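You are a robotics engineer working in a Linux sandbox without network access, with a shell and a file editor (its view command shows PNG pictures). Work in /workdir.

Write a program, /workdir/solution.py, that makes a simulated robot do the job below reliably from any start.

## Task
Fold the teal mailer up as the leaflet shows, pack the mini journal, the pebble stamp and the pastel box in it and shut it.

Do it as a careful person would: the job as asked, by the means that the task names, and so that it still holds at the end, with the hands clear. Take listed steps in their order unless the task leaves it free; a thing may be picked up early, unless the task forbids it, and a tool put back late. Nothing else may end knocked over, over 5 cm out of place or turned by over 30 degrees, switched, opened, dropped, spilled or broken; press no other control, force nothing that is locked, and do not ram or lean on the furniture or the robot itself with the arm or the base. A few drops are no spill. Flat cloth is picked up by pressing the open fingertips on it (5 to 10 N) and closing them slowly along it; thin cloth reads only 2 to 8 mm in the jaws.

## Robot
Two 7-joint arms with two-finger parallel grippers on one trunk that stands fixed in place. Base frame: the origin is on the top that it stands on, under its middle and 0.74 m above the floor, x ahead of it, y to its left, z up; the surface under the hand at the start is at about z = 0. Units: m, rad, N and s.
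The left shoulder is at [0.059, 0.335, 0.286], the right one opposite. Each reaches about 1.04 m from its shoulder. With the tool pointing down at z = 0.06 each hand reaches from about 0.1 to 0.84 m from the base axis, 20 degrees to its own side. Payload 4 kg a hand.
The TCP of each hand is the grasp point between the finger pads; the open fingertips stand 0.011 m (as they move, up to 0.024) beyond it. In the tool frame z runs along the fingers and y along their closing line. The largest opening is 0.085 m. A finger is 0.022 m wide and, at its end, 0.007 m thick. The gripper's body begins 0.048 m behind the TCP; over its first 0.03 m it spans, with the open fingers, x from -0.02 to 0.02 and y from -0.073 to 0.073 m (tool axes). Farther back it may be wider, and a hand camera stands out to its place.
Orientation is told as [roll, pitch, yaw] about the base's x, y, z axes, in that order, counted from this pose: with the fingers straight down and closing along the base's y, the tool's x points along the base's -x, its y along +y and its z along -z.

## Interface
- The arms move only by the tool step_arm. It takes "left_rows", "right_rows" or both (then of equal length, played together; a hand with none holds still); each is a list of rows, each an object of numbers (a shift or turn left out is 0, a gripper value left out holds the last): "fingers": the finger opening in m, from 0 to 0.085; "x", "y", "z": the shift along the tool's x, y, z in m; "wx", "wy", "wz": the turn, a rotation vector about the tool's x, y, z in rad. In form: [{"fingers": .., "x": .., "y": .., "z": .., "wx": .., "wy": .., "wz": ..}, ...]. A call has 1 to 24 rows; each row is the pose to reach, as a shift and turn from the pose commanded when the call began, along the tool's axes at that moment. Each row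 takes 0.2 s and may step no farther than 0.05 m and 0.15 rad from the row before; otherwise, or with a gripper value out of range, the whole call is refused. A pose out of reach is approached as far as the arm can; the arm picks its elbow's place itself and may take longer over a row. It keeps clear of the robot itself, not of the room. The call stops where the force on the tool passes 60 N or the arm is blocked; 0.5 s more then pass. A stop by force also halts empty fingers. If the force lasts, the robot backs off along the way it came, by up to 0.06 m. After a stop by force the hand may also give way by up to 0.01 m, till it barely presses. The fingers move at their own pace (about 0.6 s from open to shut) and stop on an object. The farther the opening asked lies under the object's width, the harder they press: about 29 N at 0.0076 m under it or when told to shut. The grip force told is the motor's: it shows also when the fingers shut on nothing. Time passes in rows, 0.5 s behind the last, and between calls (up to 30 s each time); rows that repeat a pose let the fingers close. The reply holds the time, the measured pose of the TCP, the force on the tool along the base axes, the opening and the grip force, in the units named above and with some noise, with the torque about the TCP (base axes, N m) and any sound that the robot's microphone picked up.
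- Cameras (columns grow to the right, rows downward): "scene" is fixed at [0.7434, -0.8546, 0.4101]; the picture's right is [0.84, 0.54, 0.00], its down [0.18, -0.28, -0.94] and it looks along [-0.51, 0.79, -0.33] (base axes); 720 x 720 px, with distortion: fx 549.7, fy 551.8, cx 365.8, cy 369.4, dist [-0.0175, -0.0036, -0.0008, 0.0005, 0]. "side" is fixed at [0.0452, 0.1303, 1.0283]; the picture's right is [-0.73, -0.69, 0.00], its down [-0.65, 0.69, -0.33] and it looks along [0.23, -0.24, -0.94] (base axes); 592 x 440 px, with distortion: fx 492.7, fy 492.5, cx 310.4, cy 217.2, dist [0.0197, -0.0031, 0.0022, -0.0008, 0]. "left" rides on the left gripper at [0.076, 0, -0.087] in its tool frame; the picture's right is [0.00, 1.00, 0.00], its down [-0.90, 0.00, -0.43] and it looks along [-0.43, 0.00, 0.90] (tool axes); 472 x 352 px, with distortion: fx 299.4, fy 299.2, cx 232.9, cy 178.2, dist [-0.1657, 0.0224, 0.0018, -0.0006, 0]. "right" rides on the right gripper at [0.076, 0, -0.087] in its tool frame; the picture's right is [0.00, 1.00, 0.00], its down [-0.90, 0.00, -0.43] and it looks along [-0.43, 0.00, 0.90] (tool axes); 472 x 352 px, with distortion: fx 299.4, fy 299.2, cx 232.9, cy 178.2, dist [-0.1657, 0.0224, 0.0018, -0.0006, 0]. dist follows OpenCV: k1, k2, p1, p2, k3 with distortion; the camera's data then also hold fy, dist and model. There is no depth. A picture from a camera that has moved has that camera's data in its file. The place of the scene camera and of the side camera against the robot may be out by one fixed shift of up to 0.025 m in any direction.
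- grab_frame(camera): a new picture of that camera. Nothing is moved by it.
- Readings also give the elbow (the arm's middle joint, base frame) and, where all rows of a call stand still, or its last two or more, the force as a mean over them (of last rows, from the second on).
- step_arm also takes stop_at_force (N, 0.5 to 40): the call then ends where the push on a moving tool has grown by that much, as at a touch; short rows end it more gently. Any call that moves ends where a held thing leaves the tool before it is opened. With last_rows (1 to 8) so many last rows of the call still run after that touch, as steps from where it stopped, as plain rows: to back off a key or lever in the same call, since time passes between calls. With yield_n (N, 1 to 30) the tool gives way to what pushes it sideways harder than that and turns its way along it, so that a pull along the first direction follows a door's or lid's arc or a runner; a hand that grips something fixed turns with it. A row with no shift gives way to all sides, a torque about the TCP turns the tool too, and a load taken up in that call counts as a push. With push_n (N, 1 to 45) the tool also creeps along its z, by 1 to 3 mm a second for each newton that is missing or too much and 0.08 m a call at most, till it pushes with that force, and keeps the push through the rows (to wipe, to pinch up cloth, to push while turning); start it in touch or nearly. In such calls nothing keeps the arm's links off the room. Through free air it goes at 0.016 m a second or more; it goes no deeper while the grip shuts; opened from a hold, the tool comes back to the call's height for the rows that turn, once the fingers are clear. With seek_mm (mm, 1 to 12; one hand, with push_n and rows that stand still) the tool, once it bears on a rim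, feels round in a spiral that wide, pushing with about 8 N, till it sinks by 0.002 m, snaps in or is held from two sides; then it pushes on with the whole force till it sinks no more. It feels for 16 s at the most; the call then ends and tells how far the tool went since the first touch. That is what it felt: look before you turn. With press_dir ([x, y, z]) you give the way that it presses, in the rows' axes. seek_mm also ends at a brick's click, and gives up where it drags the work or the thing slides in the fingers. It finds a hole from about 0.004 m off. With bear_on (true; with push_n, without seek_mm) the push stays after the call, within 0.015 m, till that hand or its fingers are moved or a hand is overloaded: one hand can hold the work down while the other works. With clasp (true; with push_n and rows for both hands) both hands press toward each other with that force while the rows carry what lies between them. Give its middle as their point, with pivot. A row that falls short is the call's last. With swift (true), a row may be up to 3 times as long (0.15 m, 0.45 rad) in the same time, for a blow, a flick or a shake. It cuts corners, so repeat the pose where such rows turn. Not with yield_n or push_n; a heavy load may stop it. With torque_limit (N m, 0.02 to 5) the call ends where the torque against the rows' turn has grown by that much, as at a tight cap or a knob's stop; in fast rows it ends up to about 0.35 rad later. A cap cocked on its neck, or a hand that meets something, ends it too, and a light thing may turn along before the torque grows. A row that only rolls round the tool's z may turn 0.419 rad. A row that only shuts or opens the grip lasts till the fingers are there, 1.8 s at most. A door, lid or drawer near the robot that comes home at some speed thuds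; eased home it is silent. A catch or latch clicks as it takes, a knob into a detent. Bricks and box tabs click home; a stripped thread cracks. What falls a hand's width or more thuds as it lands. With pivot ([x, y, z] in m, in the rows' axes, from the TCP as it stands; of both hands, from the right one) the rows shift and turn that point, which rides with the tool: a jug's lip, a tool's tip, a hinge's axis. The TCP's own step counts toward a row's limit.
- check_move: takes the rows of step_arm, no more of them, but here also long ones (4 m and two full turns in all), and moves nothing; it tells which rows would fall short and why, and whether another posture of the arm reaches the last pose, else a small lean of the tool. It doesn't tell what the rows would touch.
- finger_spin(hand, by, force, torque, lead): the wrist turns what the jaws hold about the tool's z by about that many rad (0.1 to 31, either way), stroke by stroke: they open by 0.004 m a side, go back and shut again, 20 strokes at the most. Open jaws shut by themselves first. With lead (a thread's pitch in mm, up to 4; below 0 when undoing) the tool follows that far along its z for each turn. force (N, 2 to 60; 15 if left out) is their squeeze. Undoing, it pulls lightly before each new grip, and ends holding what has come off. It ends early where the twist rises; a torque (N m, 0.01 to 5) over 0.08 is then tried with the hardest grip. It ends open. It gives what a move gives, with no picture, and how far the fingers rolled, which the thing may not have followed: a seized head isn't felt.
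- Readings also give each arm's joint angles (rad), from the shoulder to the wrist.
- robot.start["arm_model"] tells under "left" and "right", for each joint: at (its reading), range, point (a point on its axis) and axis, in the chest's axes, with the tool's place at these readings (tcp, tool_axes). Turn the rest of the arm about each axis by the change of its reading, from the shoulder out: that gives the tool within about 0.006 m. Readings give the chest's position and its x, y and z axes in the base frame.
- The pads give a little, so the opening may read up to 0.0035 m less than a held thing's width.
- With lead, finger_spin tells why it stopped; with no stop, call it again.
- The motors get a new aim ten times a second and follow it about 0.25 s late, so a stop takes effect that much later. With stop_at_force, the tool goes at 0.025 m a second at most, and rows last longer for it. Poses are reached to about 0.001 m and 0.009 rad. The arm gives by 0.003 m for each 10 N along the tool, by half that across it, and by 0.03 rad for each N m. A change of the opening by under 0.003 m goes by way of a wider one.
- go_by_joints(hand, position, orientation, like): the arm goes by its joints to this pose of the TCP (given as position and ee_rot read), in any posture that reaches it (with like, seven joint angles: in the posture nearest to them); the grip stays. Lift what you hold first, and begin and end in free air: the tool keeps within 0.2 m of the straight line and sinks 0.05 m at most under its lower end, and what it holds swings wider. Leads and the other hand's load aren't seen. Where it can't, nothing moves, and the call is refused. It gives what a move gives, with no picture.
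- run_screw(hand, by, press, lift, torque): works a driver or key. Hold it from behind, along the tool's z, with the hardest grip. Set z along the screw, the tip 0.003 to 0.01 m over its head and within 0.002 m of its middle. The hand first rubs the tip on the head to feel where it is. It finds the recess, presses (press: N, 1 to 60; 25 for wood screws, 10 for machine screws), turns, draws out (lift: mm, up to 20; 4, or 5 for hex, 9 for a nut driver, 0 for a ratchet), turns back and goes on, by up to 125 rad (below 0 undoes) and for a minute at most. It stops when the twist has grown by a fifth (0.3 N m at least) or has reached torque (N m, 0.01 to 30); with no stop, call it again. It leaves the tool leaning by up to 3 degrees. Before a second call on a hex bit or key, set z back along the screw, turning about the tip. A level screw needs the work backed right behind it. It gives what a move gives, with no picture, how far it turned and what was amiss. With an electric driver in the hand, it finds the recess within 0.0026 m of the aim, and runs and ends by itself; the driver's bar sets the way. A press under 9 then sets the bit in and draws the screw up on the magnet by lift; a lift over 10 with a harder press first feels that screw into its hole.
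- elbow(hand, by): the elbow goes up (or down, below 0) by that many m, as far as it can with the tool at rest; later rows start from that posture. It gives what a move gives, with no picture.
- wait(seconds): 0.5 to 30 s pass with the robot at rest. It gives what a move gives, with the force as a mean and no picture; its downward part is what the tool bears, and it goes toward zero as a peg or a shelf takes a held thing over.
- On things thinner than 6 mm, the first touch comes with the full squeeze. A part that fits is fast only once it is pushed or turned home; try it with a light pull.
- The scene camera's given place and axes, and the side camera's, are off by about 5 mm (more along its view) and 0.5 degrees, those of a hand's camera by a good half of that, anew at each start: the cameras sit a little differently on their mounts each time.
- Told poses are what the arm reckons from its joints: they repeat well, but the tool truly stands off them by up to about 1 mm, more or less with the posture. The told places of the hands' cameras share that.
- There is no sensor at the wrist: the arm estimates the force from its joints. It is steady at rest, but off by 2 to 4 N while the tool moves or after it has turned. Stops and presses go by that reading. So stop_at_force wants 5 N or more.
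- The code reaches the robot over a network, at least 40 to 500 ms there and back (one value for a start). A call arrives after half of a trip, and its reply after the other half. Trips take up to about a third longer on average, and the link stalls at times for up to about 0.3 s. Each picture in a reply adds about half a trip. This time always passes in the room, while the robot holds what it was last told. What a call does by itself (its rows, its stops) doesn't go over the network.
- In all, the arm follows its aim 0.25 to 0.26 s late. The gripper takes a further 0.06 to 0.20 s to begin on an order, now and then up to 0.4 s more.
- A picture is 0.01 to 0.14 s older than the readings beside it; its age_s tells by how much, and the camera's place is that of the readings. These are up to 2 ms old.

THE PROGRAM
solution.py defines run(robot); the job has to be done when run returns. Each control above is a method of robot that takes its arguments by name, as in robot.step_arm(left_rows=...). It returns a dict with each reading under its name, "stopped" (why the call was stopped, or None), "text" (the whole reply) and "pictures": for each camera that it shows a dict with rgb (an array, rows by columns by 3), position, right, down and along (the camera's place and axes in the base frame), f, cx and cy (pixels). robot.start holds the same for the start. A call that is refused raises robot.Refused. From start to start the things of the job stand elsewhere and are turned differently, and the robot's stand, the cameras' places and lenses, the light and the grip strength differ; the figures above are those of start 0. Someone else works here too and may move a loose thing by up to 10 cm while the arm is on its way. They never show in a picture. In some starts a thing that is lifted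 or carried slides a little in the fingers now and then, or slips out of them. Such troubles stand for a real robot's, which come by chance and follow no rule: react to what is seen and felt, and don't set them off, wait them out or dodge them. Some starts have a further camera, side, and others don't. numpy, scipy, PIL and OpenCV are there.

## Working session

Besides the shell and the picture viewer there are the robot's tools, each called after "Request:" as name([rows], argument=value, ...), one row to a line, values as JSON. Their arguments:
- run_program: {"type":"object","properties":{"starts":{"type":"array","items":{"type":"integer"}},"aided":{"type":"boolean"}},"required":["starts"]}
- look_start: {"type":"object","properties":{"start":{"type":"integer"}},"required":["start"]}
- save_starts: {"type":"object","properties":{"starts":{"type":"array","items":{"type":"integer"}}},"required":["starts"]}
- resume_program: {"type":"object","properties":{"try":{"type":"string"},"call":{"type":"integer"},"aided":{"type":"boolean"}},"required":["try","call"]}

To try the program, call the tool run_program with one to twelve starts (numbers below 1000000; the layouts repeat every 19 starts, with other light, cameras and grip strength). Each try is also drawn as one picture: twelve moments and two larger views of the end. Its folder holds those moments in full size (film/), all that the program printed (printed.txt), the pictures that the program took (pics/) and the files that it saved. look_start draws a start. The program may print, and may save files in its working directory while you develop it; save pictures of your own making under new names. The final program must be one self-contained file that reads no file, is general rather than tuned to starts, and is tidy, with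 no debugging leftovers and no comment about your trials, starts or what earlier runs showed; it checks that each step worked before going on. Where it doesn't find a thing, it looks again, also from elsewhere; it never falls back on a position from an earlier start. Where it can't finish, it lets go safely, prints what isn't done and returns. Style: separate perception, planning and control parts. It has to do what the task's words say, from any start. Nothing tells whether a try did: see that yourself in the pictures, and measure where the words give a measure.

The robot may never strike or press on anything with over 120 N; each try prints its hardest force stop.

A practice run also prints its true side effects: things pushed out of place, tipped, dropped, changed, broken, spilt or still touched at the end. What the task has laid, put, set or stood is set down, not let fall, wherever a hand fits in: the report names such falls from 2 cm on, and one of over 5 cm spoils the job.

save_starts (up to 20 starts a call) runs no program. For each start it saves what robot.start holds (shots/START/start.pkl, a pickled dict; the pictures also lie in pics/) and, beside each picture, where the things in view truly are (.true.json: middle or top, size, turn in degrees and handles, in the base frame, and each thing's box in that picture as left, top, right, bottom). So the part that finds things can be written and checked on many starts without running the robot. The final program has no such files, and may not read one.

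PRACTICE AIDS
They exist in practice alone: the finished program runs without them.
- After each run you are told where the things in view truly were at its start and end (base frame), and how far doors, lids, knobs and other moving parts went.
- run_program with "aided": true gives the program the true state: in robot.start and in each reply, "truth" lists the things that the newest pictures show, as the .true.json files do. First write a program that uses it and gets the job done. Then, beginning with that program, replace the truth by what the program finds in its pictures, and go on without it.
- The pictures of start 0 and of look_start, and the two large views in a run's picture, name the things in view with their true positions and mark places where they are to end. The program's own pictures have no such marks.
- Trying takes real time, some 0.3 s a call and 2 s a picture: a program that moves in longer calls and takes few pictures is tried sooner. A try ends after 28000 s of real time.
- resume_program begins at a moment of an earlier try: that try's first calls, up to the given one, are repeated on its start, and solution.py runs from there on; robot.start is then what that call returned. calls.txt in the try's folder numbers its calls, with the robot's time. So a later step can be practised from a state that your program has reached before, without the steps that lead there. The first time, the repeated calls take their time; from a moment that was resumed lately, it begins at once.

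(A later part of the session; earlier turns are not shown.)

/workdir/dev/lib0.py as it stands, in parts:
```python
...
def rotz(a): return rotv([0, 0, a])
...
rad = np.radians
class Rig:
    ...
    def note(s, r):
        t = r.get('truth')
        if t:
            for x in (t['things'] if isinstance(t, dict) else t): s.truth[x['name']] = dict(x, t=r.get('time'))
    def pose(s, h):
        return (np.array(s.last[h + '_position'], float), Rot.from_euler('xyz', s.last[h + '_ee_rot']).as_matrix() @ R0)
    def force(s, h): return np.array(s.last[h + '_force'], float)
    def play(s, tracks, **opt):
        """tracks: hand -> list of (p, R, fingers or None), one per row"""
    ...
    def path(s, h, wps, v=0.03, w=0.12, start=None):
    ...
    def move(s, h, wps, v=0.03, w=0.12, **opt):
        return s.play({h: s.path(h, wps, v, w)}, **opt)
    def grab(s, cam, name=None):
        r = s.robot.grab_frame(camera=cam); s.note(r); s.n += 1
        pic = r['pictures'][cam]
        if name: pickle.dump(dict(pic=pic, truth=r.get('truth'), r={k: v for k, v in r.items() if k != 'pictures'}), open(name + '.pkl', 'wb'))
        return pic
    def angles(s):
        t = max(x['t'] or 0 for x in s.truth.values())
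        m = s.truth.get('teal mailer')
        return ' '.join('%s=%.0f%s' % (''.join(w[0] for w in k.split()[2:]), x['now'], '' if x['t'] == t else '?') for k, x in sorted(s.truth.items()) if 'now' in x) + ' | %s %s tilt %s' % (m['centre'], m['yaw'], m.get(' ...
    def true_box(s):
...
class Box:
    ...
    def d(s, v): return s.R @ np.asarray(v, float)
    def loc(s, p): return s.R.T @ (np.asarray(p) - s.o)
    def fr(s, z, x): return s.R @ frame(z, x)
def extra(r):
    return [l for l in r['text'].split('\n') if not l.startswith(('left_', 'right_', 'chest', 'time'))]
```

Request:
run_program(starts=[0], aided=true)

```text
start 0: the program ran to its end; ended at 35 s after 24 calls; force stops 0; side effects: none; picture: runs/002_start0/film.png
truly, at the start (base frame, m): teal mailer middle [0.308, -0.208, 0.002], turned 67.0 degrees; mini journal middle [0.22, 0.233, 0.015], turned 69.0 degrees; teal mailer inside top [0.304, -0.207, 0.003], turned 67.0 degrees; pebble stamp middle [0.317, 0.19, 0.016], turned 60.0 degrees; pastel box middle [0.404, 0.144, 0.015], turned 68.0 degrees; teal mailer right front ear middle [0.434, -0.131, 0.002], turned to -0.0 degrees (shut 90.0, open 0.0); narrow walnut board middle [0.307, 0.192, 0.003], turned 65.0 degrees; teal mailer front wall middle [0.389, -0.242, 0.002], turned to 0.0 degrees (shut 90.0, open 0.0); teal mailer right inner wall middle [0.385, -0.025, 0.002], turned to 0.0 degrees (shut 90.0, open 0.0); teal mailer right outer wall middle [0.358, -0.088, 0.002], turned to -0.0 degrees (shut 90.0, open 0.0); teal mailer right wall top middle [0.372, -0.056, 0.002], turned to 0.0 degrees (shut 90.0, open 0.0); teal mailer right back ear middle [0.274, -0.064, 0.002], turned to 0.0 degrees (shut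 90.0, open 0.0); teal mailer left front ear middle [0.342, -0.353, 0.002], turned to -0.0 degrees (shut 90.0, open 0.0); teal mailer back wall middle [0.227, -0.174, 0.002], turned to -0.0 degrees (shut 90.0, open 0.0); teal mailer left outer wall middle [0.258, -0.328, 0.002], turned to -0.0 degrees (shut 90.0, open 0.0); teal mailer left wall top middle [0.244, -0.361, 0.002], turned to 0.0 degrees (shut 90.0, open 0.0)
truly, at the end (base frame, m): teal mailer middle [0.308, -0.208, 0.002], turned 67.0 degrees; mini journal middle [0.22, 0.233, 0.015], turned 69.0 degrees; teal mailer inside top [0.304, -0.207, 0.003], turned 67.0 degrees; pebble stamp middle [0.317, 0.19, 0.016], turned 60.0 degrees; pastel box middle [0.404, 0.144, 0.015], turned 68.0 degrees; narrow walnut board middle [0.307, 0.192, 0.003], turned 65.0 degrees; teal mailer right inner wall middle [0.385, -0.025, 0.002], turned to 0.0 degrees (shut 90.0, open 0.0); teal mailer right wall top middle [0.372, -0.056, 0.002], turned to 0.0 degrees (shut 90.0, open 0.0); teal mailer right outer wall middle [0.358, -0.088, 0.002], turned to -0.0 degrees (shut 90.0, open 0.0); teal mailer right front ear middle [0.434, -0.131, 0.002], turned to -0.0 degrees (shut 90.0, open 0.0); teal mailer right back ear middle [0.274, -0.064, 0.002], turned to 0.0 degrees (shut 90.0, open 0.0); teal mailer front wall middle [0.389, -0.242, 0.002], turned to 0.0 degrees (shut 90.0, open 0.0); teal mailer right lid wing middle [0.189, -0.039, 0.002], turned to 0.0 degrees (shut 90.0, open 0.0); teal mailer back wall middle [0.227, -0.174, 0.002], turned to -0.0 degrees (shut 90.0, open 0.0); teal mailer left front ear middle [0.342, -0.353, 0.002], turned to -0.0 degrees (shut 90.0, open 0.0); teal mailer left outer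 wall middle [0.258, -0.328, 0.002], turned to -0.0 degrees (shut 90.0, open 0.0)
truly, parts that move: teal mailer right front ear turns from 90 (shut) to 0 (open) degrees: -0 at the start, -0 to -0 on the way, -0 at the end; teal mailer front wall turns from 90 (shut) to 0 (open) degrees: 0 at the start, 0 to 0 on the way, 0 at the end; teal mailer right inner wall turns from 90 (shut) to 0 (open) degrees: 0 at the start, 0 to 0 on the way, 0 at the end; teal mailer right outer wall turns from 90 (shut) to 0 (open) degrees: -0 at the start, -0 to -0 on the way, -0 at the end; teal mailer right wall top turns from 90 (shut) to 0 (open) degrees: 0 at the start, 0 to 0 on the way, 0 at the end; teal mailer right back ear turns from 90 (shut) to 0 (open) degrees: 0 at the start, 0 to 0 on the way, 0 at the end; teal mailer left front ear turns from 90 (shut) to 0 (open) degrees: -0 at the start, -0 to -0 on the way, -0 at the end; teal mailer back wall turns from 90 (shut) to 0 (open) degrees: -0 at the start, -0 to -0 on the way, -0 at the end
571]
left_force: [-1.2, -1.8, 2.7]
left_mean force: [-1.43, -1.67, 2.84]
left_wrist_torque: [0.08, 0.26, 0.15]
left_gripper_width: 0.0
left_gripper_force: 23.5
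left_joint angles: [0.257, 0.492, -0.337, 1.717, 0.187, 0.967, 0.906]
left_elbow: [0.252, 0.2861, 0.658]
right_position: [0.4499, -0.1198, 0.3]
right_ee_rot: [1.112, 1.569, -0.459]
right_force: [-0.2, 3.7, -8.1]
right_mean force: [-0.01, 3.59, -8.04]
right_wrist_torque: [1.25, 0.0, -0.24]
right_gripper_width: 0.085
right_gripper_force: 0.0
right_joint angles: [-0.469, 0.785, -0.312, 2.007, -1.26, 1.463, 2.728]
right_elbow: [0.321, -0.4691, 0.585]
left joints allow a turn about the tool's z of: [2.967, -5.236]
chest position: [0.0001, -0.0001, 0.2857]
chest axes: [[1.0, 0.0, 0.0], [0.0, 1.0, 0.0], [0.0, 0.0, 1.0]]
time: 32.1
left_position: [0.4499, 0.1201, 0.17]
left_ee_rot: [0.004, 0.0, 1.571]
left_force: [-1.2, -1.9, 2.5]
left_mean force: [-1.22, -1.86, 2.75]
left_wrist_torque: [0.11, 0.22, 0.14]
left_gripper_width: 0.0402
left_gripper_force: 0.1
left_joint angles: [0.257, 0.492, -0.337, 1.717, 0.187, 0.967, 0.906]
left_elbow: [0.252, 0.2861, 0.658]
right_position: [0.4499, -0.1199, 0.3]
right_ee_rot: [1.113, 1.569, -0.457]
right_force: [0.4, 3.9, -8.3]
right_mean force: [0.24, 3.79, -8.31]
right_wrist_torque: [1.28, -0.02, -0.13]
right_gripper_width: 0.085
right_gripper_force: 0.1
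right_joint angles: [-0.469, 0.785, -0.312, 2.007, -1.26, 1.463, 2.728]
right_elbow: [0.321, -0.4691, 0.585]
left joints allow a turn about the tool's z of: [2.967, -5.236]
chest position: [0.0001, -0.0001, 0.2857]
chest axes: [[1.0, 0.0, 0.0], [0.0, 1.0, 0.0], [0.0, 0.0, 1.0]]
time: 34.3
left_position: [0.4498, 0.1202, 0.17]
left_ee_rot: [0.004, 0.0, 1.571]
left_force: [-1.5, -1.6, 2.5]
left_mean force: [-1.34, -1.71, 2.54]
left_wrist_torque: [0.08, 0.17, 0.15]
left_gripper_width: 0.085
left_gripper_force: 0.1
left_joint angles: [0.257, 0.492, -0.337, 1.717, 0.187, 0.967, 0.906]
left_elbow: [0.252, 0.2861, 0.658]
right_position: [0.4499, -0.1199, 0.3]
right_ee_rot: [1.113, 1.569, -0.457]
right_force: [0.7, 4.0, -8.1]
right_mean force: [0.71, 4.06, -8.14]
right_wrist_torque: [1.25, -0.01, -0.08]
right_gripper_width: 0.085
right_gripper_force: 0.1
right_joint angles: [-0.469, 0.785, -0.312, 2.007, -1.26, 1.463, 2.728]
right_elbow: [0.321, -0.4691, 0.585]
left joints allow a turn about the tool's z of: [2.967, -5.236]
chest position: [0.0001, -0.0001, 0.2857]
chest axes: [[1.0, 0.0, 0.0], [0.0, 1.0, 0.0], [0.0, 0.0, 1.0]]
```

```bash
cd /workdir; ls runs/002_start0 runs/002_start0/*/; head -c 2500 runs/002_start0/printed.txt; head -c 900 runs/002_start0/calls.txt; cat > dev/mont.py <<'E'
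import sys,glob,pickle,numpy as np
from PIL import Image, ImageDraw
# usage: mont.py out cols scale files...
out,cols,sc=sys.argv[1],int(sys.argv[2]),float(sys.argv[3]); ims=[]
for f in sys.argv[4:]:
    im=Image.fromarray(pickle.load(open(f,'rb'))['pic']['rgb']) if f.endswith('pkl') else Image.open(f).convert('RGB')
    im=im.resize((int(im.width*sc),int(im.height*sc)),Image.LANCZOS); ImageDraw.Draw(im).text((3,3),f[-28:],fill=(255,0,0)); ims.append(im)
W=max(i.width for i in ims);H=max(i.height for i in ims)
M=Image.new('RGB',(W*cols,H*((len(ims)+cols-1)//cols)))
for i,im in enumerate(ims): M.paste(im,(W*(i%cols),H*(i//cols)))
M.save(out)
E
python3 dev/mont.py tmp/m.png 4 1 runs/002_start0/v*.pkl runs/002_start0/g*.pkl
```

```text
runs/002_start0:
calls.txt
film
film.png
g0.pkl
g1.pkl
g2.pkl
g3.pkl
pics
printed.txt
solution.py
v0.pkl
v1.pkl
v2.pkl
v3.pkl
v4.pkl
v5.pkl

runs/002_start0/film/:
00_0s.png
01_6s.png
02_6s.png
03_11s.png
04_11s.png
05_18s.png
06_18s.png
07_23s.png
08_23s.png
09_30s.png
10_30s.png
11_35s.png

runs/002_start0/pics/:
000_left.json
000_left.png
000_right.json
000_right.png
000_scene.json
000_scene.png
000_side.json
000_side.png
003_right.json
003_right.png
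006_right.json
006_right.png
008_right.json
008_right.png
011_right.json
011_right.png
013_right.json
013_right.png
015_right.json
015_right.png
016_left.json
016_left.png
022_right.json
022_right.png
025_right.json
025_right.png
027_right.json
027_right.png
029_right.json
029_right.png
[ 0.308 -0.208  0.   ] -0.3961755988954991
<class 'list'>
2.1990914344787598 dict_keys(['stopped', 'text', 'time', 'left_position', 'left_ee_rot', 'left_force', 'left_wrist_torque', 'left_gripper_width', 'left_gripper_force', 'left_joint angles', 'left_elbow', 'right_position', 'right_ee_rot', 'right_force', 'right_wrist_torque', 'right_gripper_width', 'right_gripper_force', 'right_joint angles', 'right_elbow', "left joints allow a turn about the tool's z of", 'chest position', 'chest axes', 'truth', 'pictures']) time: 2.0
left_position: [0.4493, 0.3507, 0.2506]
left_ee_rot: [-0.002, 0.002, 0.002]
left_force: [0.9, -0.7, 0.0]
left_wrist_torque: [0.23, 0.13, 0.32]
left_gripper_width: 0.0
left_gripper_force: 23.3
left_joint angles: [-0.665, 0.361, -0.819, 1.735, 0.283, 1.171, 2.906]
left_elbow: [0.1689, 0.4249, 0.6812]
right_position: [0.4227, -0.181, 0.309]
right_ee_rot: [0.001, 0.0, 0.0]
right_force: [0.4, 0.3, -0.8]
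right_wrist_torque: [0.01, 0.28, -0.07]
right_gripper_width: 0.085
right_gripper_force: 0.1
right_joint angles: [-0.222, 0.302, -0.81, 1.595, 0.222, 1.339, 2.525]
right_elbow: [0.1758, -0.364, 0.6889]
left joints allow a turn about the tool's z of: [1.047, -6.283]
chest position: [0.0001, -0.0001, 0.2857]
chest axes: [[1.0, 0.0, 0.0], [0.0, 1.0, 0.0], [0.0, 0.0, 1.0]] [] 16
["right joints allow a turn about the tool's z of: [6.283, -1.222]"]
1.2044305801391602
["right joints allow a turn about the tool's z of: [6.283, -1.396]"]
1.6200814247131348
["right joints allow a turn about the tool's z of: [6.283, -1.222]"]
1.0543792247772217
["right joints allow a turn about the tool's z of: [6.283, -1.745]"]
1.6283831596374512
["right joints allow a turn about the tool's z of: [6.283, -1.92]"]
0.9812159538269043
["right joints allow a turn about the tool's z of: [5.934, -2.094]"]
0.9763646125793457
dict_keys(['stopped', 'text', 'taken', 'truth', 'pictures']) taken
<frozen runpy>:88: UserWarning: Gimbal lock detected. Setting third angle to zero since it is not possible to uniquely determine all angles.
time: 22.8
left_position: [0.4495, 0.3501, 0.2502]
left_ee_rot: [0.0, 0.004, 0.002]
left_force: [-1.3, -0.3, -0.2]
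left_wrist_torque: [0.04, -0.19, 0.26]
left_gripper_width: 0.0
left_gripper_force: 23.2
left_joint angles: [-0.66, 0.363, -0.817, 1.731, 0.286, 1.173, 2.901]
left_elbow: [0.1701, 0.4249, 0.681]
right_position: [0.4499, -0.12, 0.3]
right_ee_rot: [1.166, 1.571, -0.407]
right_force: [-1.5, 3.9, -7.3]
right_wrist_torque: [1.07, 0.14, -0.4]
righ1 2.0 s step_arm
2 4.4 s step_arm
3 4.6 s grab_frame
4 6.5 s step_arm
5 6.6 s grab_frame
6 8.5 s step_arm
7 8.6 s grab_frame
8 11.5 s step_arm
9 11.6 s grab_frame
10 13.3 s step_arm
11 13.4 s grab_frame
12 14.9 s step_arm
13 15.1 s grab_frame
14 15.3 s grab_frame
15 17.6 s step_arm
16 22.8 s go_by_joints
17 25.9 s step_arm
18 26.0 s grab_frame
19 30.1 s step_arm
20 30.2 s grab_frame
21 32.1 s step_arm
22 32.2 s grab_frame
23 34.3 s step_arm
24 34.5 s grab_frame
```

View /workdir/tmp/m.png

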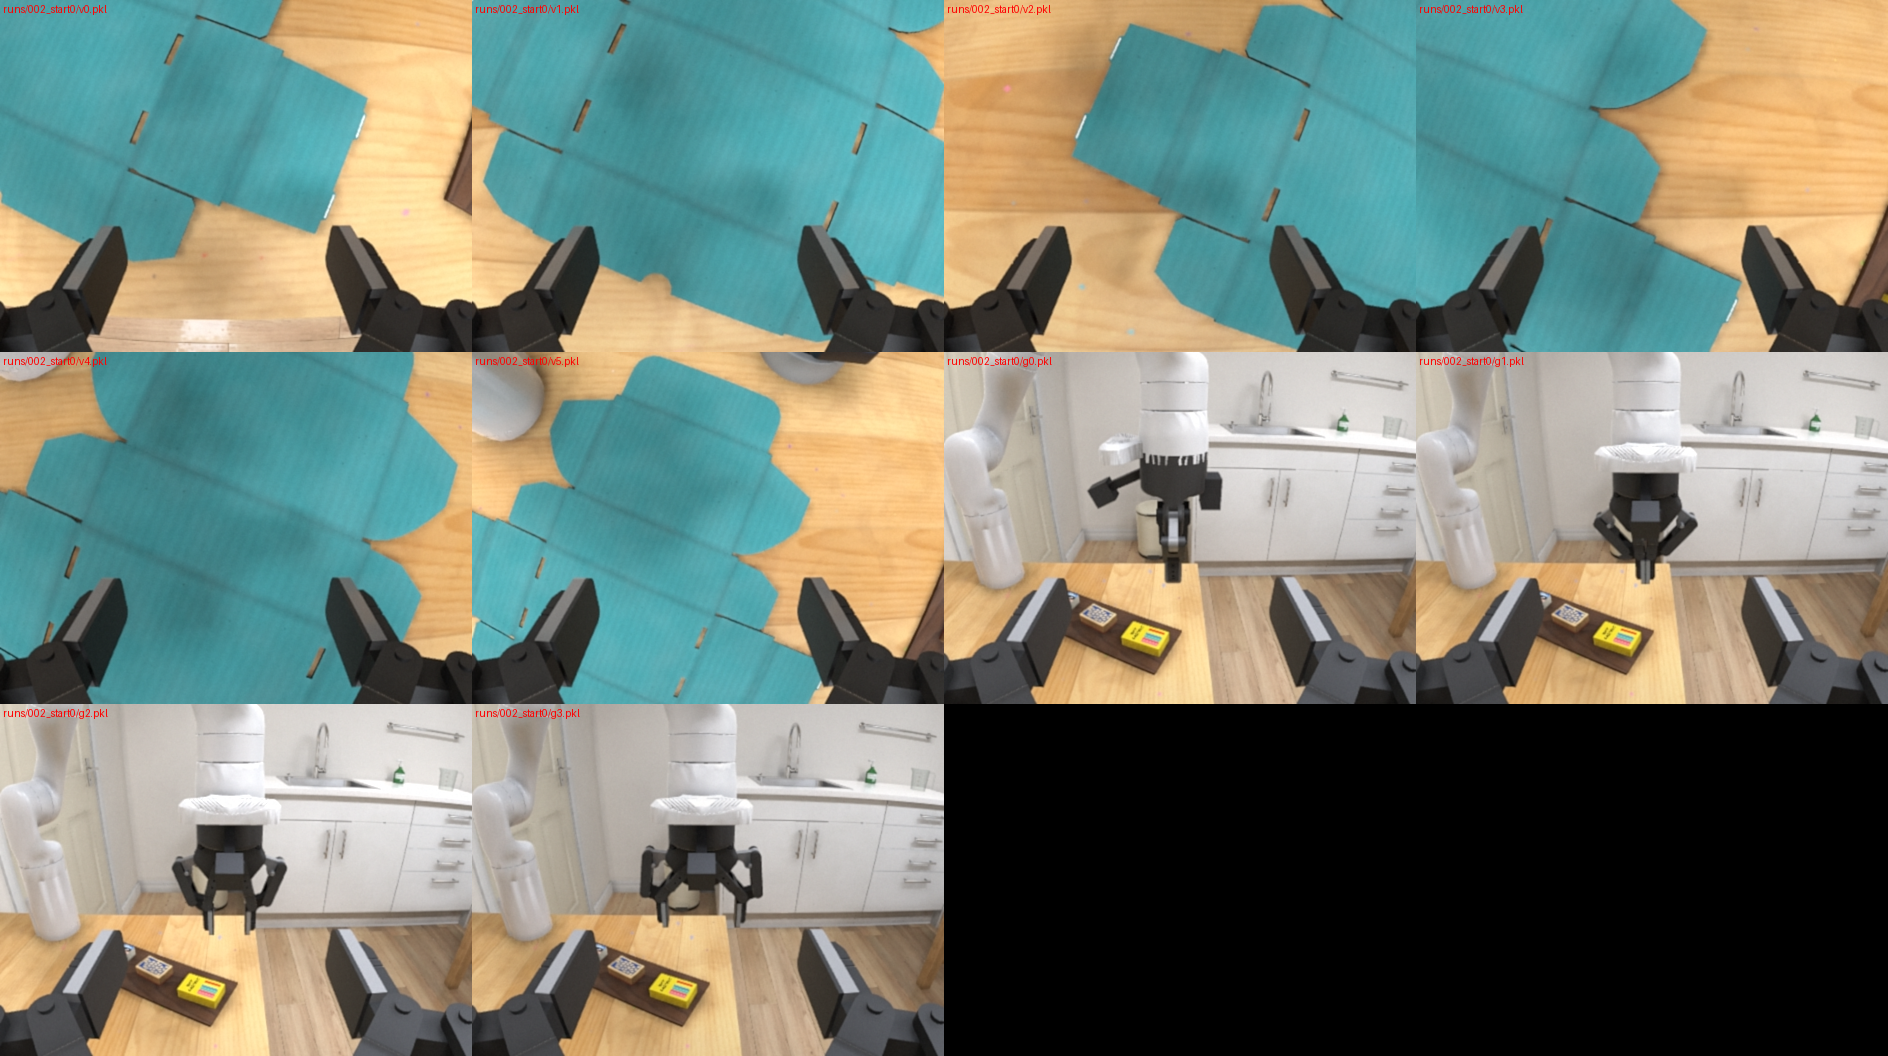

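```bash
cd /workdir; cat > dev/ut.py <<'E'
import numpy as np, cv2, pickle
def project(pic,P):
    P=np.asarray(P,float); d=P-pic['position']
    z=d@pic['along']; x=d@pic['right']/z; y=d@pic['down']/z
    k1,k2,p1,p2,k3=pic.get('dist',[0]*5); r2=x*x+y*y; f=1+k1*r2+k2*r2*r2+k3*r2**3
    xd=x*f+2*p1*x*y+p2*(r2+2*x*x); yd=y*f+p1*(r2+2*y*y)+2*p2*x*y
    return np.stack([pic['f']*xd+pic['cx'],pic.get('fy',pic['f'])*yd+pic['cy']],-1)
def ortho(pic,o,ex,ey,xr,yr,res,grid=None):
    xs=np.arange(xr[0],xr[1],res); ys=np.arange(yr[0],yr[1],res)
    P=np.asarray(o)+xs[None,:,None]*np.asarray(ex)+ys[:,None,None]*np.asarray(ey)
    uv=project(pic,P).astype(np.float32)
    im=cv2.remap(pic['rgb'],uv[...,0],uv[...,1],cv2.INTER_CUBIC)
    if grid:
        ov=im.copy()
        for x in np.arange(np.ceil(xr[0]/grid),xr[1]/grid)*grid:
            u=int(round((x-xr[0])/res)); cv2.line(ov,(u,0),(u,im.shape[0]),(255,0,0),1)
        for y in np.arange(np.ceil(yr[0]/grid),yr[1]/grid)*grid:
            u=int(round((y-yr[0])/res)); cv2.line(ov,(0,u),(im.shape[1],u),(255,0,0),1)
        im=cv2.addWeighted(im,.75,ov,.25,0)
        for x in np.arange(np.ceil(xr[0]/grid/2),xr[1]/grid/2)*grid*2:
            cv2.putText(im,'%d'%round(x*1000),(int((x-xr[0])/res),10),0,.35,(255,0,0))
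        for y in np.arange(np.ceil(yr[0]/grid/2),yr[1]/grid/2)*grid*2:
            cv2.putText(im,'%d'%round(y*1000),(0,int((y-yr[0])/res)),0,.35,(255,0,0))
    return im
E
cd dev; python3 -c "
from ut import *
from PIL import Image
th=-0.396; ex=[np.cos(th),np.sin(th),0]; ey=[-np.sin(th),np.cos(th),0]; o=[.308,-.208,.003]
L=lambda n: pickle.load(open('../runs/002_start0/%s.pkl'%n,'rb'))['pic']
a=ortho(L('v0'),o,ex,ey,(-.07,.13),(.06,.25),.00025,.01)
b=ortho(L('v3'),o,ex,ey,(-.25,-.04),(.06,.25),.00025,.01)
c=ortho(L('v5'),o,ex,ey,(-.31,.10),(.04,.16),.00025,.01)
w=min(a.shape[1]+b.shape[1],c.shape[1])
Image.fromarray(np.vstack([np.hstack([b,a])[:,:w],c[:,:w]])).save('../tmp/m.png')
ims=[ortho(L('g%d'%k),[.45,.12,.17],[1,0,0],[0,0,-1],(-.11 if k==0 else -.08,.08),(-.2,.04),.0004,.01) for k in range(4)]
Image.fromarray(np.hstack(ims)).save('../tmp/m2.png')
"
```

```text
(no output)
```

View /workdir/tmp/m.png

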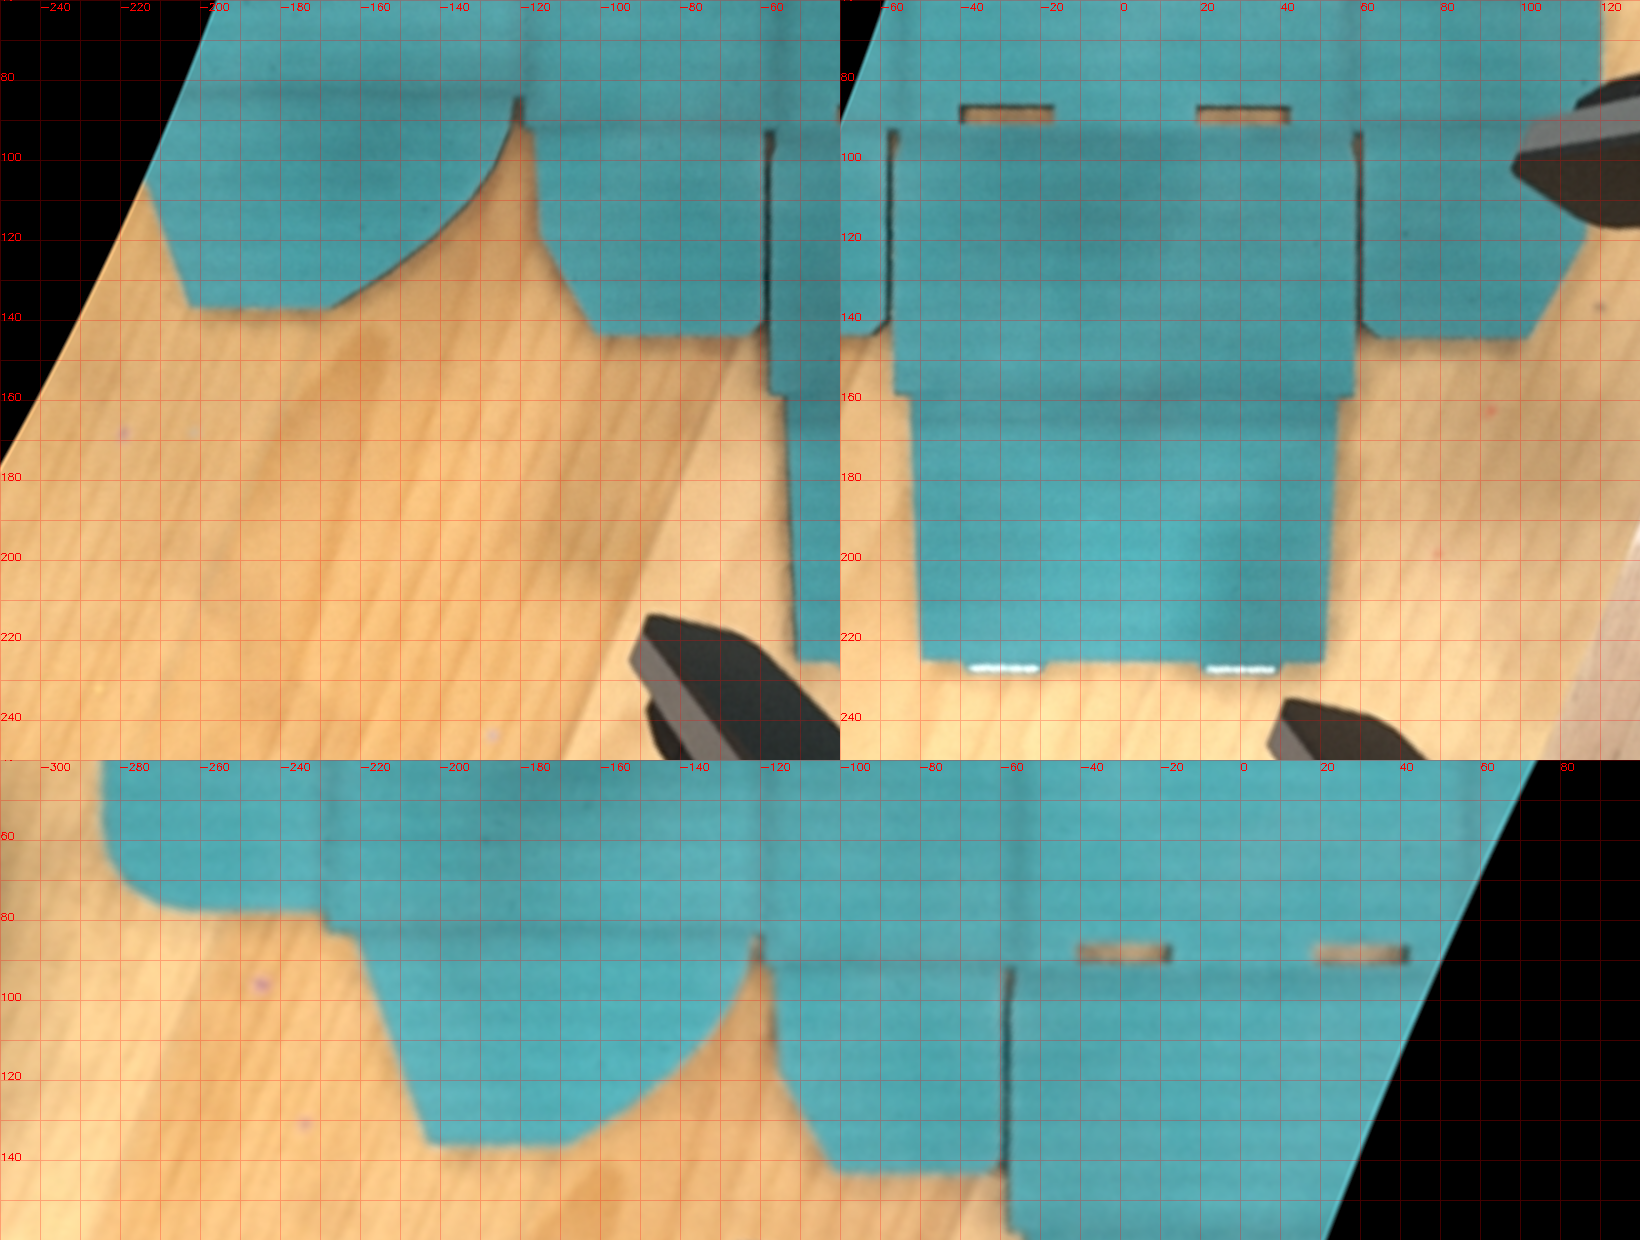

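View /workdir/tmp/m2.png

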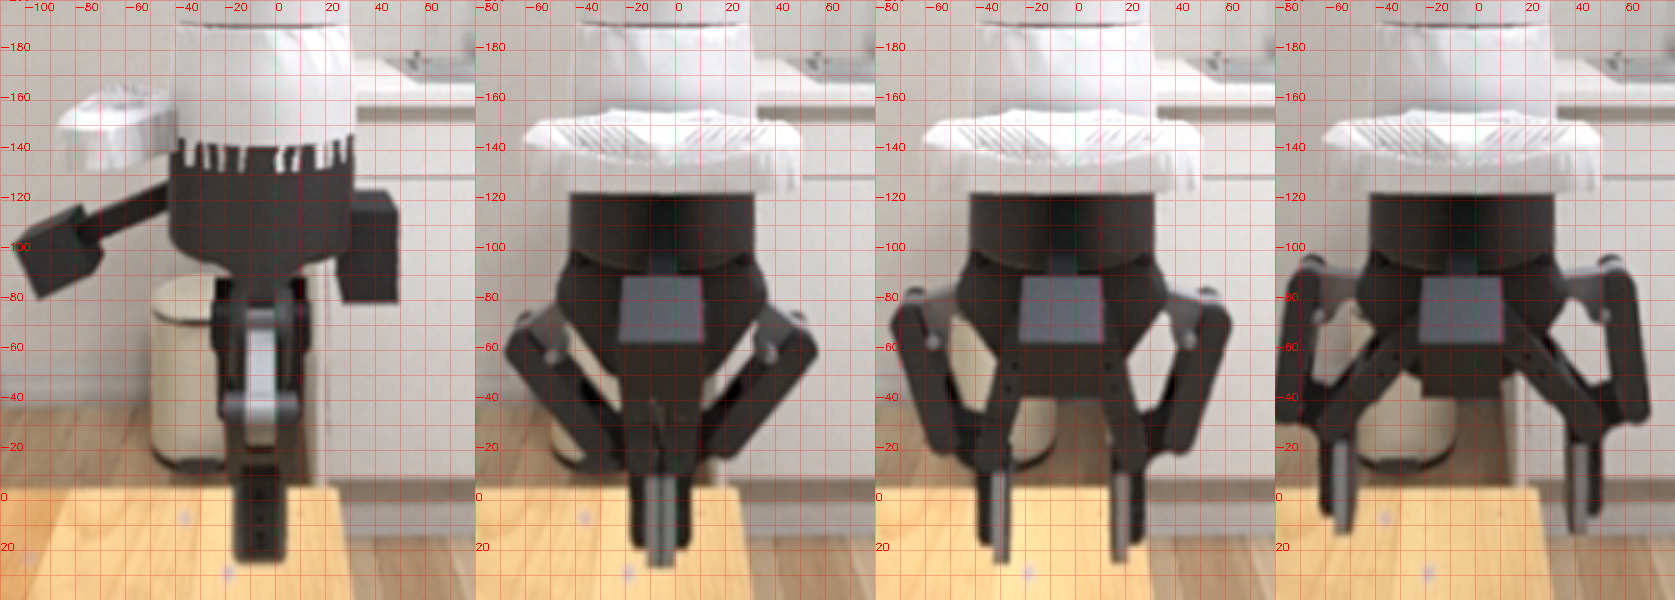

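```bash
cd /workdir/dev && cat >> lib0.py <<'E'
import builtins
_log = open('log.txt', 'w')
def print(*a, **k):
    builtins.print(*a, file=_log, flush=True)
np.set_printoptions(suppress=True, precision=4, linewidth=200)
TIP = 0.0245
def at(p, R, off=(0, 0, TIP), f=None):
    return (np.asarray(p) - R @ np.asarray(off, float), R, f)
def st(g, h, B, tag=''):
    p, R = g.pose(h)
    print(tag, h[0], 'n', g.n, 'tip', (B.loc(p + R[:, 2] * TIP) * 1000).round(1), 'err', (B.R.T @ (p - g.cmd[h][0]) * 1000).round(1), 'F', (B.R.T @ g.force(h)).round(1), 'w', g.last[h + '_gripper_width'], g.angles(), [e for e in extra(g.last) if 'allow' not in e])
E
cat > e2.py <<'E'
def run(robot):
    g = Rig(robot); B = g.true_box()
    RL = B.fr([0.15, -0.35, -1], [-1, 0, 0]); RR = B.fr([0, 0, -1], [-1, 0, 0])
    g.move('right', [at(B.p(0.2, -0.05, 0.2), RR, f=0)])
    # turn the camera outward
    g.move('right', [at(B.p(0.2, -0.05, 0.15), RR @ rotz(a)) for a in (1, 2, np.pi)])
    RR = RR @ rotz(np.pi)
    g.move('right', [at(B.p(0.137, -0.05, 0.01), RR)])
    g.move('left', [at(B.p(-0.03, 0.065, 0.15), RL, f=0), at(B.p(-0.03, 0.065, 0.015), RL)])
    st(g, 'left', B)
    for z in (0.008, 0.006, 0.004, 0.002, 0.0):
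        g.move('left', [at(B.p(-0.03, 0.065, z), RL)]); st(g, 'left', B)
    for z in (0.003, 0.002, 0.001, 0.0, -0.001, 0.0005):
        g.move('right', [at(B.p(0.137, -0.05, z), RR)]); st(g, 'right', B)
    off = (-0.011, 0, TIP)
    for x in (0.123, 0.121, 0.120, 0.119, 0.118):
        g.move('right', [at(B.p(x, -0.05, 0.0005), RR, off)]); st(g, 'right', B)
    L = 0.118 - 0.0565
    def arc(a, L=L): return at(B.p(0.0565 + L * np.cos(rad(a)) + 0.0015 * np.sin(rad(a)), -0.05, 0.0005 + L * np.sin(rad(a))), RR, off)
    for a in range(10, 61, 10):
        g.move('right', [arc(b) for b in np.linspace(a - 8, a, 5)]); st(g, 'right', B, a)
    g.grab('scene'); st(g, 'right', B, 'pic')
    for x in (0.085, 0.07, 0.058, 0.045, 0.035):
        g.move('right', [at(B.p(x, -0.05, 0.045), RR, off)], v=0.005); st(g, 'right', B, 'push')
        g.move('right', [at(B.p(0.13, -0.05, 0.03), RR, off)], v=0.008); st(g, 'right', B, 'rel')
        g.move('right', [at(B.p(0.125, -0.05, 0.003), RR, off), at(B.p(0.10, -0.05, 0.003), RR, off), at(B.p(0.09, -0.05, 0.035), RR, off)], v=0.008)
    g.move('right', [at(B.p(0.13, -0.05, 0.03), RR, off)], v=0.008)
    for k in range(3):
        g.last = robot.wait(seconds=10); g.note(g.last); st(g, 'right', B, 'wait')
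E
cat lib0.py e2.py > ../solution.py
```

```text
(no output)
```

Request:
run_program(starts=[0], aided=true)

```text
start 0: the program ran to its end; ended at 111 s after 47 calls; force stops 0; side effects: swap box is still touched; picture: runs/003_start0/film.png
truly, at the start (base frame, m): teal mailer middle [0.308, -0.208, 0.002], turned 67.0 degrees; mini journal middle [0.22, 0.233, 0.015], turned 69.0 degrees; teal mailer inside top [0.304, -0.207, 0.003], turned 67.0 degrees; pebble stamp middle [0.317, 0.19, 0.016], turned 60.0 degrees; pastel box middle [0.404, 0.144, 0.015], turned 68.0 degrees; teal mailer right front ear middle [0.434, -0.131, 0.002], turned to -0.0 degrees (shut 90.0, open 0.0); narrow walnut board middle [0.307, 0.192, 0.003], turned 65.0 degrees; teal mailer front wall middle [0.389, -0.242, 0.002], turned to 0.0 degrees (shut 90.0, open 0.0); teal mailer right inner wall middle [0.385, -0.025, 0.002], turned to 0.0 degrees (shut 90.0, open 0.0); teal mailer right outer wall middle [0.358, -0.088, 0.002], turned to -0.0 degrees (shut 90.0, open 0.0); teal mailer right wall top middle [0.372, -0.056, 0.002], turned to 0.0 degrees (shut 90.0, open 0.0); teal mailer right back ear middle [0.274, -0.064, 0.002], turned to 0.0 degrees (shut 90.0, open 0.0); teal mailer left front ear middle [0.342, -0.353, 0.002], turned to -0.0 degrees (shut 90.0, open 0.0); teal mailer back wall middle [0.227, -0.174, 0.002], turned to -0.0 degrees (shut 90.0, open 0.0); teal mailer left outer wall middle [0.258, -0.328, 0.002], turned to -0.0 degrees (shut 90.0, open 0.0); teal mailer left wall top middle [0.244, -0.361, 0.002], turned to 0.0 degrees (shut 90.0, open 0.0)
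truly, at the end (base frame, m): teal mailer middle [0.304, -0.208, 0.002], turned 65.0 degrees; mini journal middle [0.22, 0.233, 0.015], turned 69.0 degrees; teal mailer inside top [0.3, -0.207, 0.003], turned 65.0 degrees; pebble stamp middle [0.317, 0.19, 0.016], turned 60.0 degrees; pastel box middle [0.404, 0.144, 0.015], turned 68.0 degrees; teal mailer right outer wall middle [0.358, -0.09, 0.002], turned to 0.0 degrees (shut 90.0, open 0.0); teal mailer right back ear middle [0.275, -0.063, 0.002], turned to 0.0 degrees (shut 90.0, open 0.0); teal mailer front wall middle [0.383, -0.245, 0.002], turned to -0.0 degrees (shut 90.0, open 0.0); teal mailer back wall middle [0.224, -0.171, 0.002], turned to 0.0 degrees (shut 90.0, open 0.0); teal mailer right wall top middle [0.373, -0.059, 0.002], turned to -0.0 degrees (shut 90.0, open 0.0); teal mailer left front ear middle [0.332, -0.354, 0.002], turned to -0.0 degrees (shut 90.0, open 0.0); teal mailer right front ear middle [0.433, -0.136, 0.002], turned to 0.0 degrees (shut 90.0, open 0.0); teal mailer right inner wall middle [0.387, -0.028, 0.002], turned to -0.0 degrees (shut 90.0, open 0.0); teal mailer right lid wing middle [0.191, -0.035, 0.002], turned to 0.0 degrees (shut 90.0, open 0.0); teal mailer lid middle [0.145, -0.135, 0.002], turned to -0.0 degrees (shut 90.0, open 0.0); teal mailer left outer wall middle [0.249, -0.326, 0.002], turned to 0.0 degrees (shut 90.0, open 0.0)
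truly, parts that move: teal mailer right front ear turns from 90 (shut) to 0 (open) degrees: -0 at the start, -0 to -0 on the way, 0 at the end; teal mailer front wall turns from 90 (shut) to 0 (open) degrees: 0 at the start, 0 to 1.2 on the way, -0 at the end; teal mailer right inner wall turns from 90 (shut) to 0 (open) degrees: 0 at the start, 0 to 0 on the way, -0 at the end; teal mailer right outer wall turns from 90 (shut) to 0 (open) degrees: -0 at the start, -0 to -0 on the way, 0 at the end; teal mailer right wall top turns from 90 (shut) to 0 (open) degrees: 0 at the start, 0 to 0 on the way, -0 at the end; teal mailer right back ear turns from 90 (shut) to 0 (open) degrees: 0 at the start, 0 to 0 on the way, 0 at the end; teal mailer left front ear turns from 90 (shut) to 0 (open) degrees: -0 at the start, -0 to -0 on the way, -0 at the end; teal mailer back wall turns from 90 (shut) to 0 (open) degrees: -0 at the start, -0 to -0 on the way, 0 at the end
```

```bash
cd /workdir; cat $(ls -d runs/* | tail -1)/log.txt | sed -E 's/ [a-z]+=-?0\??//g'
```

```text
 l n 5 tip [-30.5  64.7  14.6] err [-0.5 -0.3 -0.4] F [ 1.8 -0.3  0. ] w 0.0 | [0.308, -0.208, 0.002] 67.0 tilt 0 []
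 l n 6 tip [-30.1  65.2   7.7] err [-0.1  0.2 -0.3] F [ 2.3 -0.9  0.4] w 0.0 | [0.308, -0.208, 0.002] 67.0 tilt 0 []
 l n 7 tip [-30.2  65.    6.1] err [-0.2 -0.1  0.1] F [ 2.1 -0.7 -0.2] w 0.0 | [0.308, -0.208, 0.002] 67.0 tilt 0 []
 l n 8 tip [-29.8  64.9   5.1] err [ 0.2 -0.1  1.1] F [ 2.8 -0.2  1.5] w 0.0 | [0.308, -0.208, 0.002] 67.0 tilt 0 []
 l n 9 tip [-29.8  65.    4.6] err [0.2 0.  2.6] F [ 3.1 -0.5  4.3] w 0.0 | [0.308, -0.208, 0.002] 67.0 tilt 0 []
 l n 10 tip [-29.8  65.1   4.6] err [0.1 0.1 4.6] F [ 2.3 -0.   6.8] w 0.0 | [0.308, -0.208, 0.002] 67.0 tilt 0 []
 r n 11 tip [136.8 -50.2   2.9] err [-0.2 -0.3 -0.1] F [-0.3  0.8 -5.4] w 0.0 | [0.308, -0.208, 0.002] 67.0 tilt 0 []
 r n 12 tip [136.7 -50.1   2.1] err [-0.3 -0.2  0.1] F [-0.   1.1 -6.2] w 0.0 | [0.308, -0.208, 0.002] 67.0 tilt 0 []
 r n 13 tip [136.7 -50.1   0.9] err [-0.2 -0.2 -0.1] F [-0.2  1.1 -5. ] w 0.0 | [0.308, -0.208, 0.002] 67.0 tilt 0 []
 r n 14 tip [136.5 -50.2  -0.1] err [-0.4 -0.3 -0.1] F [-0.5  1.3 -3.9] w 0.0 | [0.308, -0.208, 0.002] 67.0 tilt 0 []
 r n 15 tip [136.9 -50.   -0.6] err [-0.1 -0.2  0.4] F [-0.1  1.6 -2.3] w 0.0 | [0.308, -0.208, 0.002] 67.0 tilt 0 []
 r n 16 tip [136.8 -50.2   0.4] err [-0.2 -0.3 -0.1] F [-0.9  2.1 -3.4] w 0.0 | [0.308, -0.208, 0.002] 67.0 tilt 0 []
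 r n 17 tip [133.6 -50.1   0.3] err [-0.4 -0.2 -0.2] F [-0.6  0.9 -3.1] w 0.0 | [0.308, -0.208, 0.002] 67.0 tilt 0 []
 r n 18 tip [131.5 -49.6   0.5] err [-0.5  0.3  0. ] F [-0.1  0.6 -3.6] w 0.0 | [0.308, -0.208, 0.002] 67.0 tilt 0 []
 r n 19 tip [130.5 -49.9   0.5] err [-0.5 -0.   0. ] F [ 0.7  0.8 -3.6] w 0.0 | [0.308, -0.208, 0.002] 67.0 tilt 0 []
 r n 20 tip [130.5 -49.8   0.5] err [0.5 0.1 0. ] F [ 1.   0.8 -3.5] w 0.0 | [0.308, -0.208, 0.002] 67.0 tilt 0 []
 r n 21 tip [129.5 -50.3   0.7] err [ 0.5 -0.3  0.2] F [ 2.6  1.1 -4.3] w 0.0 | [0.307, -0.208, 0.002] 67.0 tilt 0 []
10 r n 22 tip [128.  -50.1  11.6] err [-0.3 -0.2  0.4] F [ 1.   2.  -5.1] w 0.0 fw=1 | [0.307, -0.209, 0.002] 67.0 tilt 0 []
20 r n 23 tip [125.7 -50.1  22.2] err [-0.1 -0.3  0.7] F [ 1.   2.2 -6.3] w 0.0 fw=1 | [0.307, -0.209, 0.002] 67.0 tilt 0 []
30 r n 24 tip [120.8 -49.6  31.4] err [-0.7  0.3  0.2] F [ 0.8  3.7 -3.2] w 0.0 fw=1 | [0.307, -0.209, 0.002] 67.0 tilt 0 []
40 r n 25 tip [115.6 -49.4  40.6] err [-0.   0.5  0.6] F [ 0.2  2.7 -3.8] w 0.0 fw=1 | [0.307, -0.209, 0.002] 67.0 tilt 0 []
50 r n 26 tip [108.1 -49.9  47.3] err [-0.1  0.  -0.3] F [ 0.5  1.2 -5.5] w 0.0 fw=1 | [0.307, -0.209, 0.002] 67.0 tilt 0 []
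60 r n 27 tip [ 99.5 -49.6  54.1] err [-0.   0.2  0.3] F [-0.5  0.3 -4.5] w 0.0 fw=1 | [0.307, -0.209, 0.002] 67.0 tilt 0 []
pic r n 28 tip [ 99.5 -49.6  54.1] err [-0.   0.2  0.3] F [-0.5  0.3 -4.5] w 0.0 fw=1? | [0.307, -0.209, 0.002] 67.0 tilt 0 []
push r n 29 tip [ 95.4 -50.   45. ] err [-0.6 -0.1  0. ] F [ 0.5  1.8 -5. ] w 0.0 fw=1 | [0.307, -0.209, 0.002] 67.0 tilt 0 []
rel r n 30 tip [141.4 -50.1  30.1] err [ 0.4 -0.2  0.1] F [-1.6  3.1 -5.9] w 0.0 fw=1 | [0.307, -0.209, 0.002] 67.0 tilt 0 []
push r n 32 tip [ 80.7 -50.7  45.1] err [-0.3 -0.6  0.1] F [-0.6  0.8 -6.2] w 0.0 | [0.304, -0.208, 0.002] 65.0 tilt 0 []
rel r n 33 tip [140.7 -50.4  30.1] err [-0.3 -0.3  0.1] F [-1.8  1.1 -3.4] w 0.0 | [0.304, -0.208, 0.002] 65.0 tilt 0 []
push r n 35 tip [ 68.7 -50.   45.1] err [-0.3  0.   0.1] F [-0.8 -0.2 -3.5] w 0.0 | [0.304, -0.208, 0.002] 65.0 tilt 0 []
rel r n 36 tip [140.5 -50.   30.3] err [-0.4  0.1  0.3] F [-1.3  1.7 -5.6] w 0.0 | [0.304, -0.208, 0.002] 65.0 tilt 0 []
push r n 38 tip [ 55.5 -50.4  45. ] err [-0.5 -0.3  0. ] F [ 0.6  1.  -4.5] w 0.0 | [0.304, -0.208, 0.002] 65.0 tilt 0 []
rel r n 39 tip [140.7 -50.2  29.7] err [-0.3 -0.1 -0.3] F [-2.4 -1.2 -2.2] w 0.0 | [0.304, -0.208, 0.002] 65.0 tilt 0 []
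push r n 41 tip [ 45.6 -50.5  44.7] err [-0.4 -0.4 -0.3] F [ 0.2  1.1 -3.5] w 0.0 | [0.304, -0.208, 0.002] 65.0 tilt 0 []
rel r n 42 tip [140.8 -50.4  30.1] err [-0.2 -0.3  0.1] F [-3.1  1.7 -2.7] w 0.0 | [0.304, -0.208, 0.002] 65.0 tilt 0 []
wait r n 44 tip [140.9 -50.2  29.7] err [-0.1 -0.1 -0.3] F [ 0.   2.5 -3.3] w 0.0 | [0.304, -0.208, 0.002] 65.0 tilt 0 []
wait r n 44 tip [140.9 -50.2  29.7] err [-0.1 -0.1 -0.3] F [ 0.2  1.9 -3.4] w 0.0 | [0.304, -0.208, 0.002] 65.0 tilt 0 []
wait r n 44 tip [140.9 -50.2  29.7] err [-0.1 -0.1 -0.3] F [ 0.1  1.5 -3.5] w 0.0 | [0.304, -0.208, 0.002] 65.0 tilt 0 []
```

```bash
cd /workdir; ls -l --time-style=full-iso runs/003_start0 runs/003_start0/film | awk '{print $7,$9}' | head -24; python3 -c "import mujoco; print(mujoco.__version__)"; python3 -c "
import pkgutil; print(sorted(m.name for m in pkgutil.iter_modules() if 'site-packages' in str(m.module_finder)))"
```

```text
 
 
00:00:00.000000000 calls.txt
22:25:19.316283605 film
00:00:00.000000000 film.png
22:24:33.145110178 log.txt
22:21:36.344274201 pics
22:20:19.344771006 printed.txt
22:20:18.793908062 solution.py
 
 
 
00:00:00.000000000 00_0s.png
00:00:00.000000000 01_15s.png
00:00:00.000000000 02_21s.png
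00:00:00.000000000 03_31s.png
00:00:00.000000000 04_38s.png
00:00:00.000000000 05_44s.png
00:00:00.000000000 06_51s.png
00:00:00.000000000 07_65s.png
00:00:00.000000000 08_71s.png
00:00:00.000000000 09_90s.png
00:00:00.000000000 10_101s.png
00:00:00.000000000 11_111s.png
3.10.0
['OpenGL', 'PIL', 'absl', 'etils', 'fsspec', 'glfw', 'importlib_resources', 'mujoco', 'numpy', 'scipy', 'typing_extensions', 'zipp']
```

```bash
cd /workdir/dev && cat >> lib0.py <<'E'
import os, re
T0 = time.time()
def start_no():
    m = re.search(r'start(\d+)', os.getcwd()); return int(m.group(1)) if m else -1
def st(g, h, B, tag=''):
    p, R = g.pose(h)
    print(tag, h[0], 'n%d t%.0f/%.0f' % (g.n, g.last['time'], time.time() - T0), (B.loc(p + R[:, 2] * TIP) * 1000).round(1), 'e', (B.R.T @ (p - g.cmd[h][0]) * 1000).round(1), 'F', (B.R.T @ g.force(h)).round(1), re.sub(r' ?[a-z]+=-?0\b\??', '', g.angles()), *[e for e in extra(g.last) if 'allow' not in e])
E
cat > e3.py <<'E'
def run(robot):
    g = Rig(robot); B = g.true_box(); var = start_no() // 19; print(os.getcwd(), var, time.strftime('%X'))
    RL = B.fr([0.4, 0, -1], [-1, 0, 0])
    if var == 0: RR = B.fr([0, 0, -1], [-1, 0, 0]); turn = np.pi; off = (-0.011, 0, TIP); f = 0
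    if var == 1: RR = B.fr([0, 0, -1], [-1, 0, 0]); turn = np.pi / 2; off = (0, 0.0075, TIP); f = 0
    if var == 2: RR = B.fr([-0.17, 0, -1], [-1, 0, 0]); turn = np.pi / 2; off = (0, -0.02, 0.0225); f = 0.04
    g.move('right', [at(B.p(0.2, -0.04, 0.15), RR @ rotz(a), f=f) for a in (turn / 2, turn)], v=0.045, w=0.14)
    RR = RR @ rotz(turn)
    if (B.R.T @ RR)[0, 1] > 0: off = (off[0], -off[1], off[2])
    Y = -0.04
    g.play({'right': g.path('right', [at(B.p(0.126, Y, 0.005), RR, off)]), 'left': g.path('left', [at(B.p(-0.03, 0.02, 0.15), RL), at(B.p(-0.03, 0.02, 0.01), RL, (0.011, 0, 0.011))], 0.045)})
    g.move('left', [at(B.p(-0.03, 0.02, -0.009), RL, (0.011, 0, 0.011))], v=0.005); st(g, 'left', B)
    for x in (0.123, 0.118, 0.116, 0.114):
        g.move('right', [at(B.p(x, Y, 0.0 + 0.0012 * (var == 2)), RR, off)]); st(g, 'right', B)
    L = 0.114 - 0.0565
    def arc(a, L=L): return at(B.p(0.0565 + L * np.cos(rad(a)) + 0.0015 * np.sin(rad(a)), Y, 0.0012 * (var == 2) + L * np.sin(rad(a))), RR, off)
    last = 0
    for a in (2, 4, 7, 12, 20, 35, 50):
        g.move('right', [arc(b) for b in np.linspace(last, a, 4)[1:]]); st(g, 'right', B, a); last = a
    if g.truth['teal mailer front wall']['now'] < 25: return
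    def out(a, r=0.045): return at(B.p(0.0565 + r * np.cos(rad(a)) + 0.0015 * np.sin(rad(a)), Y, r * np.sin(rad(a))), RR, off)
    g.move('right', [arc(50, 0.075)], v=0.008); st(g, 'right', B, 'rel')
    if g.truth['teal mailer front wall']['now'] < 15: return
E
cat lib0.py e3.py > ../solution.py
```

```text
(no output)
```

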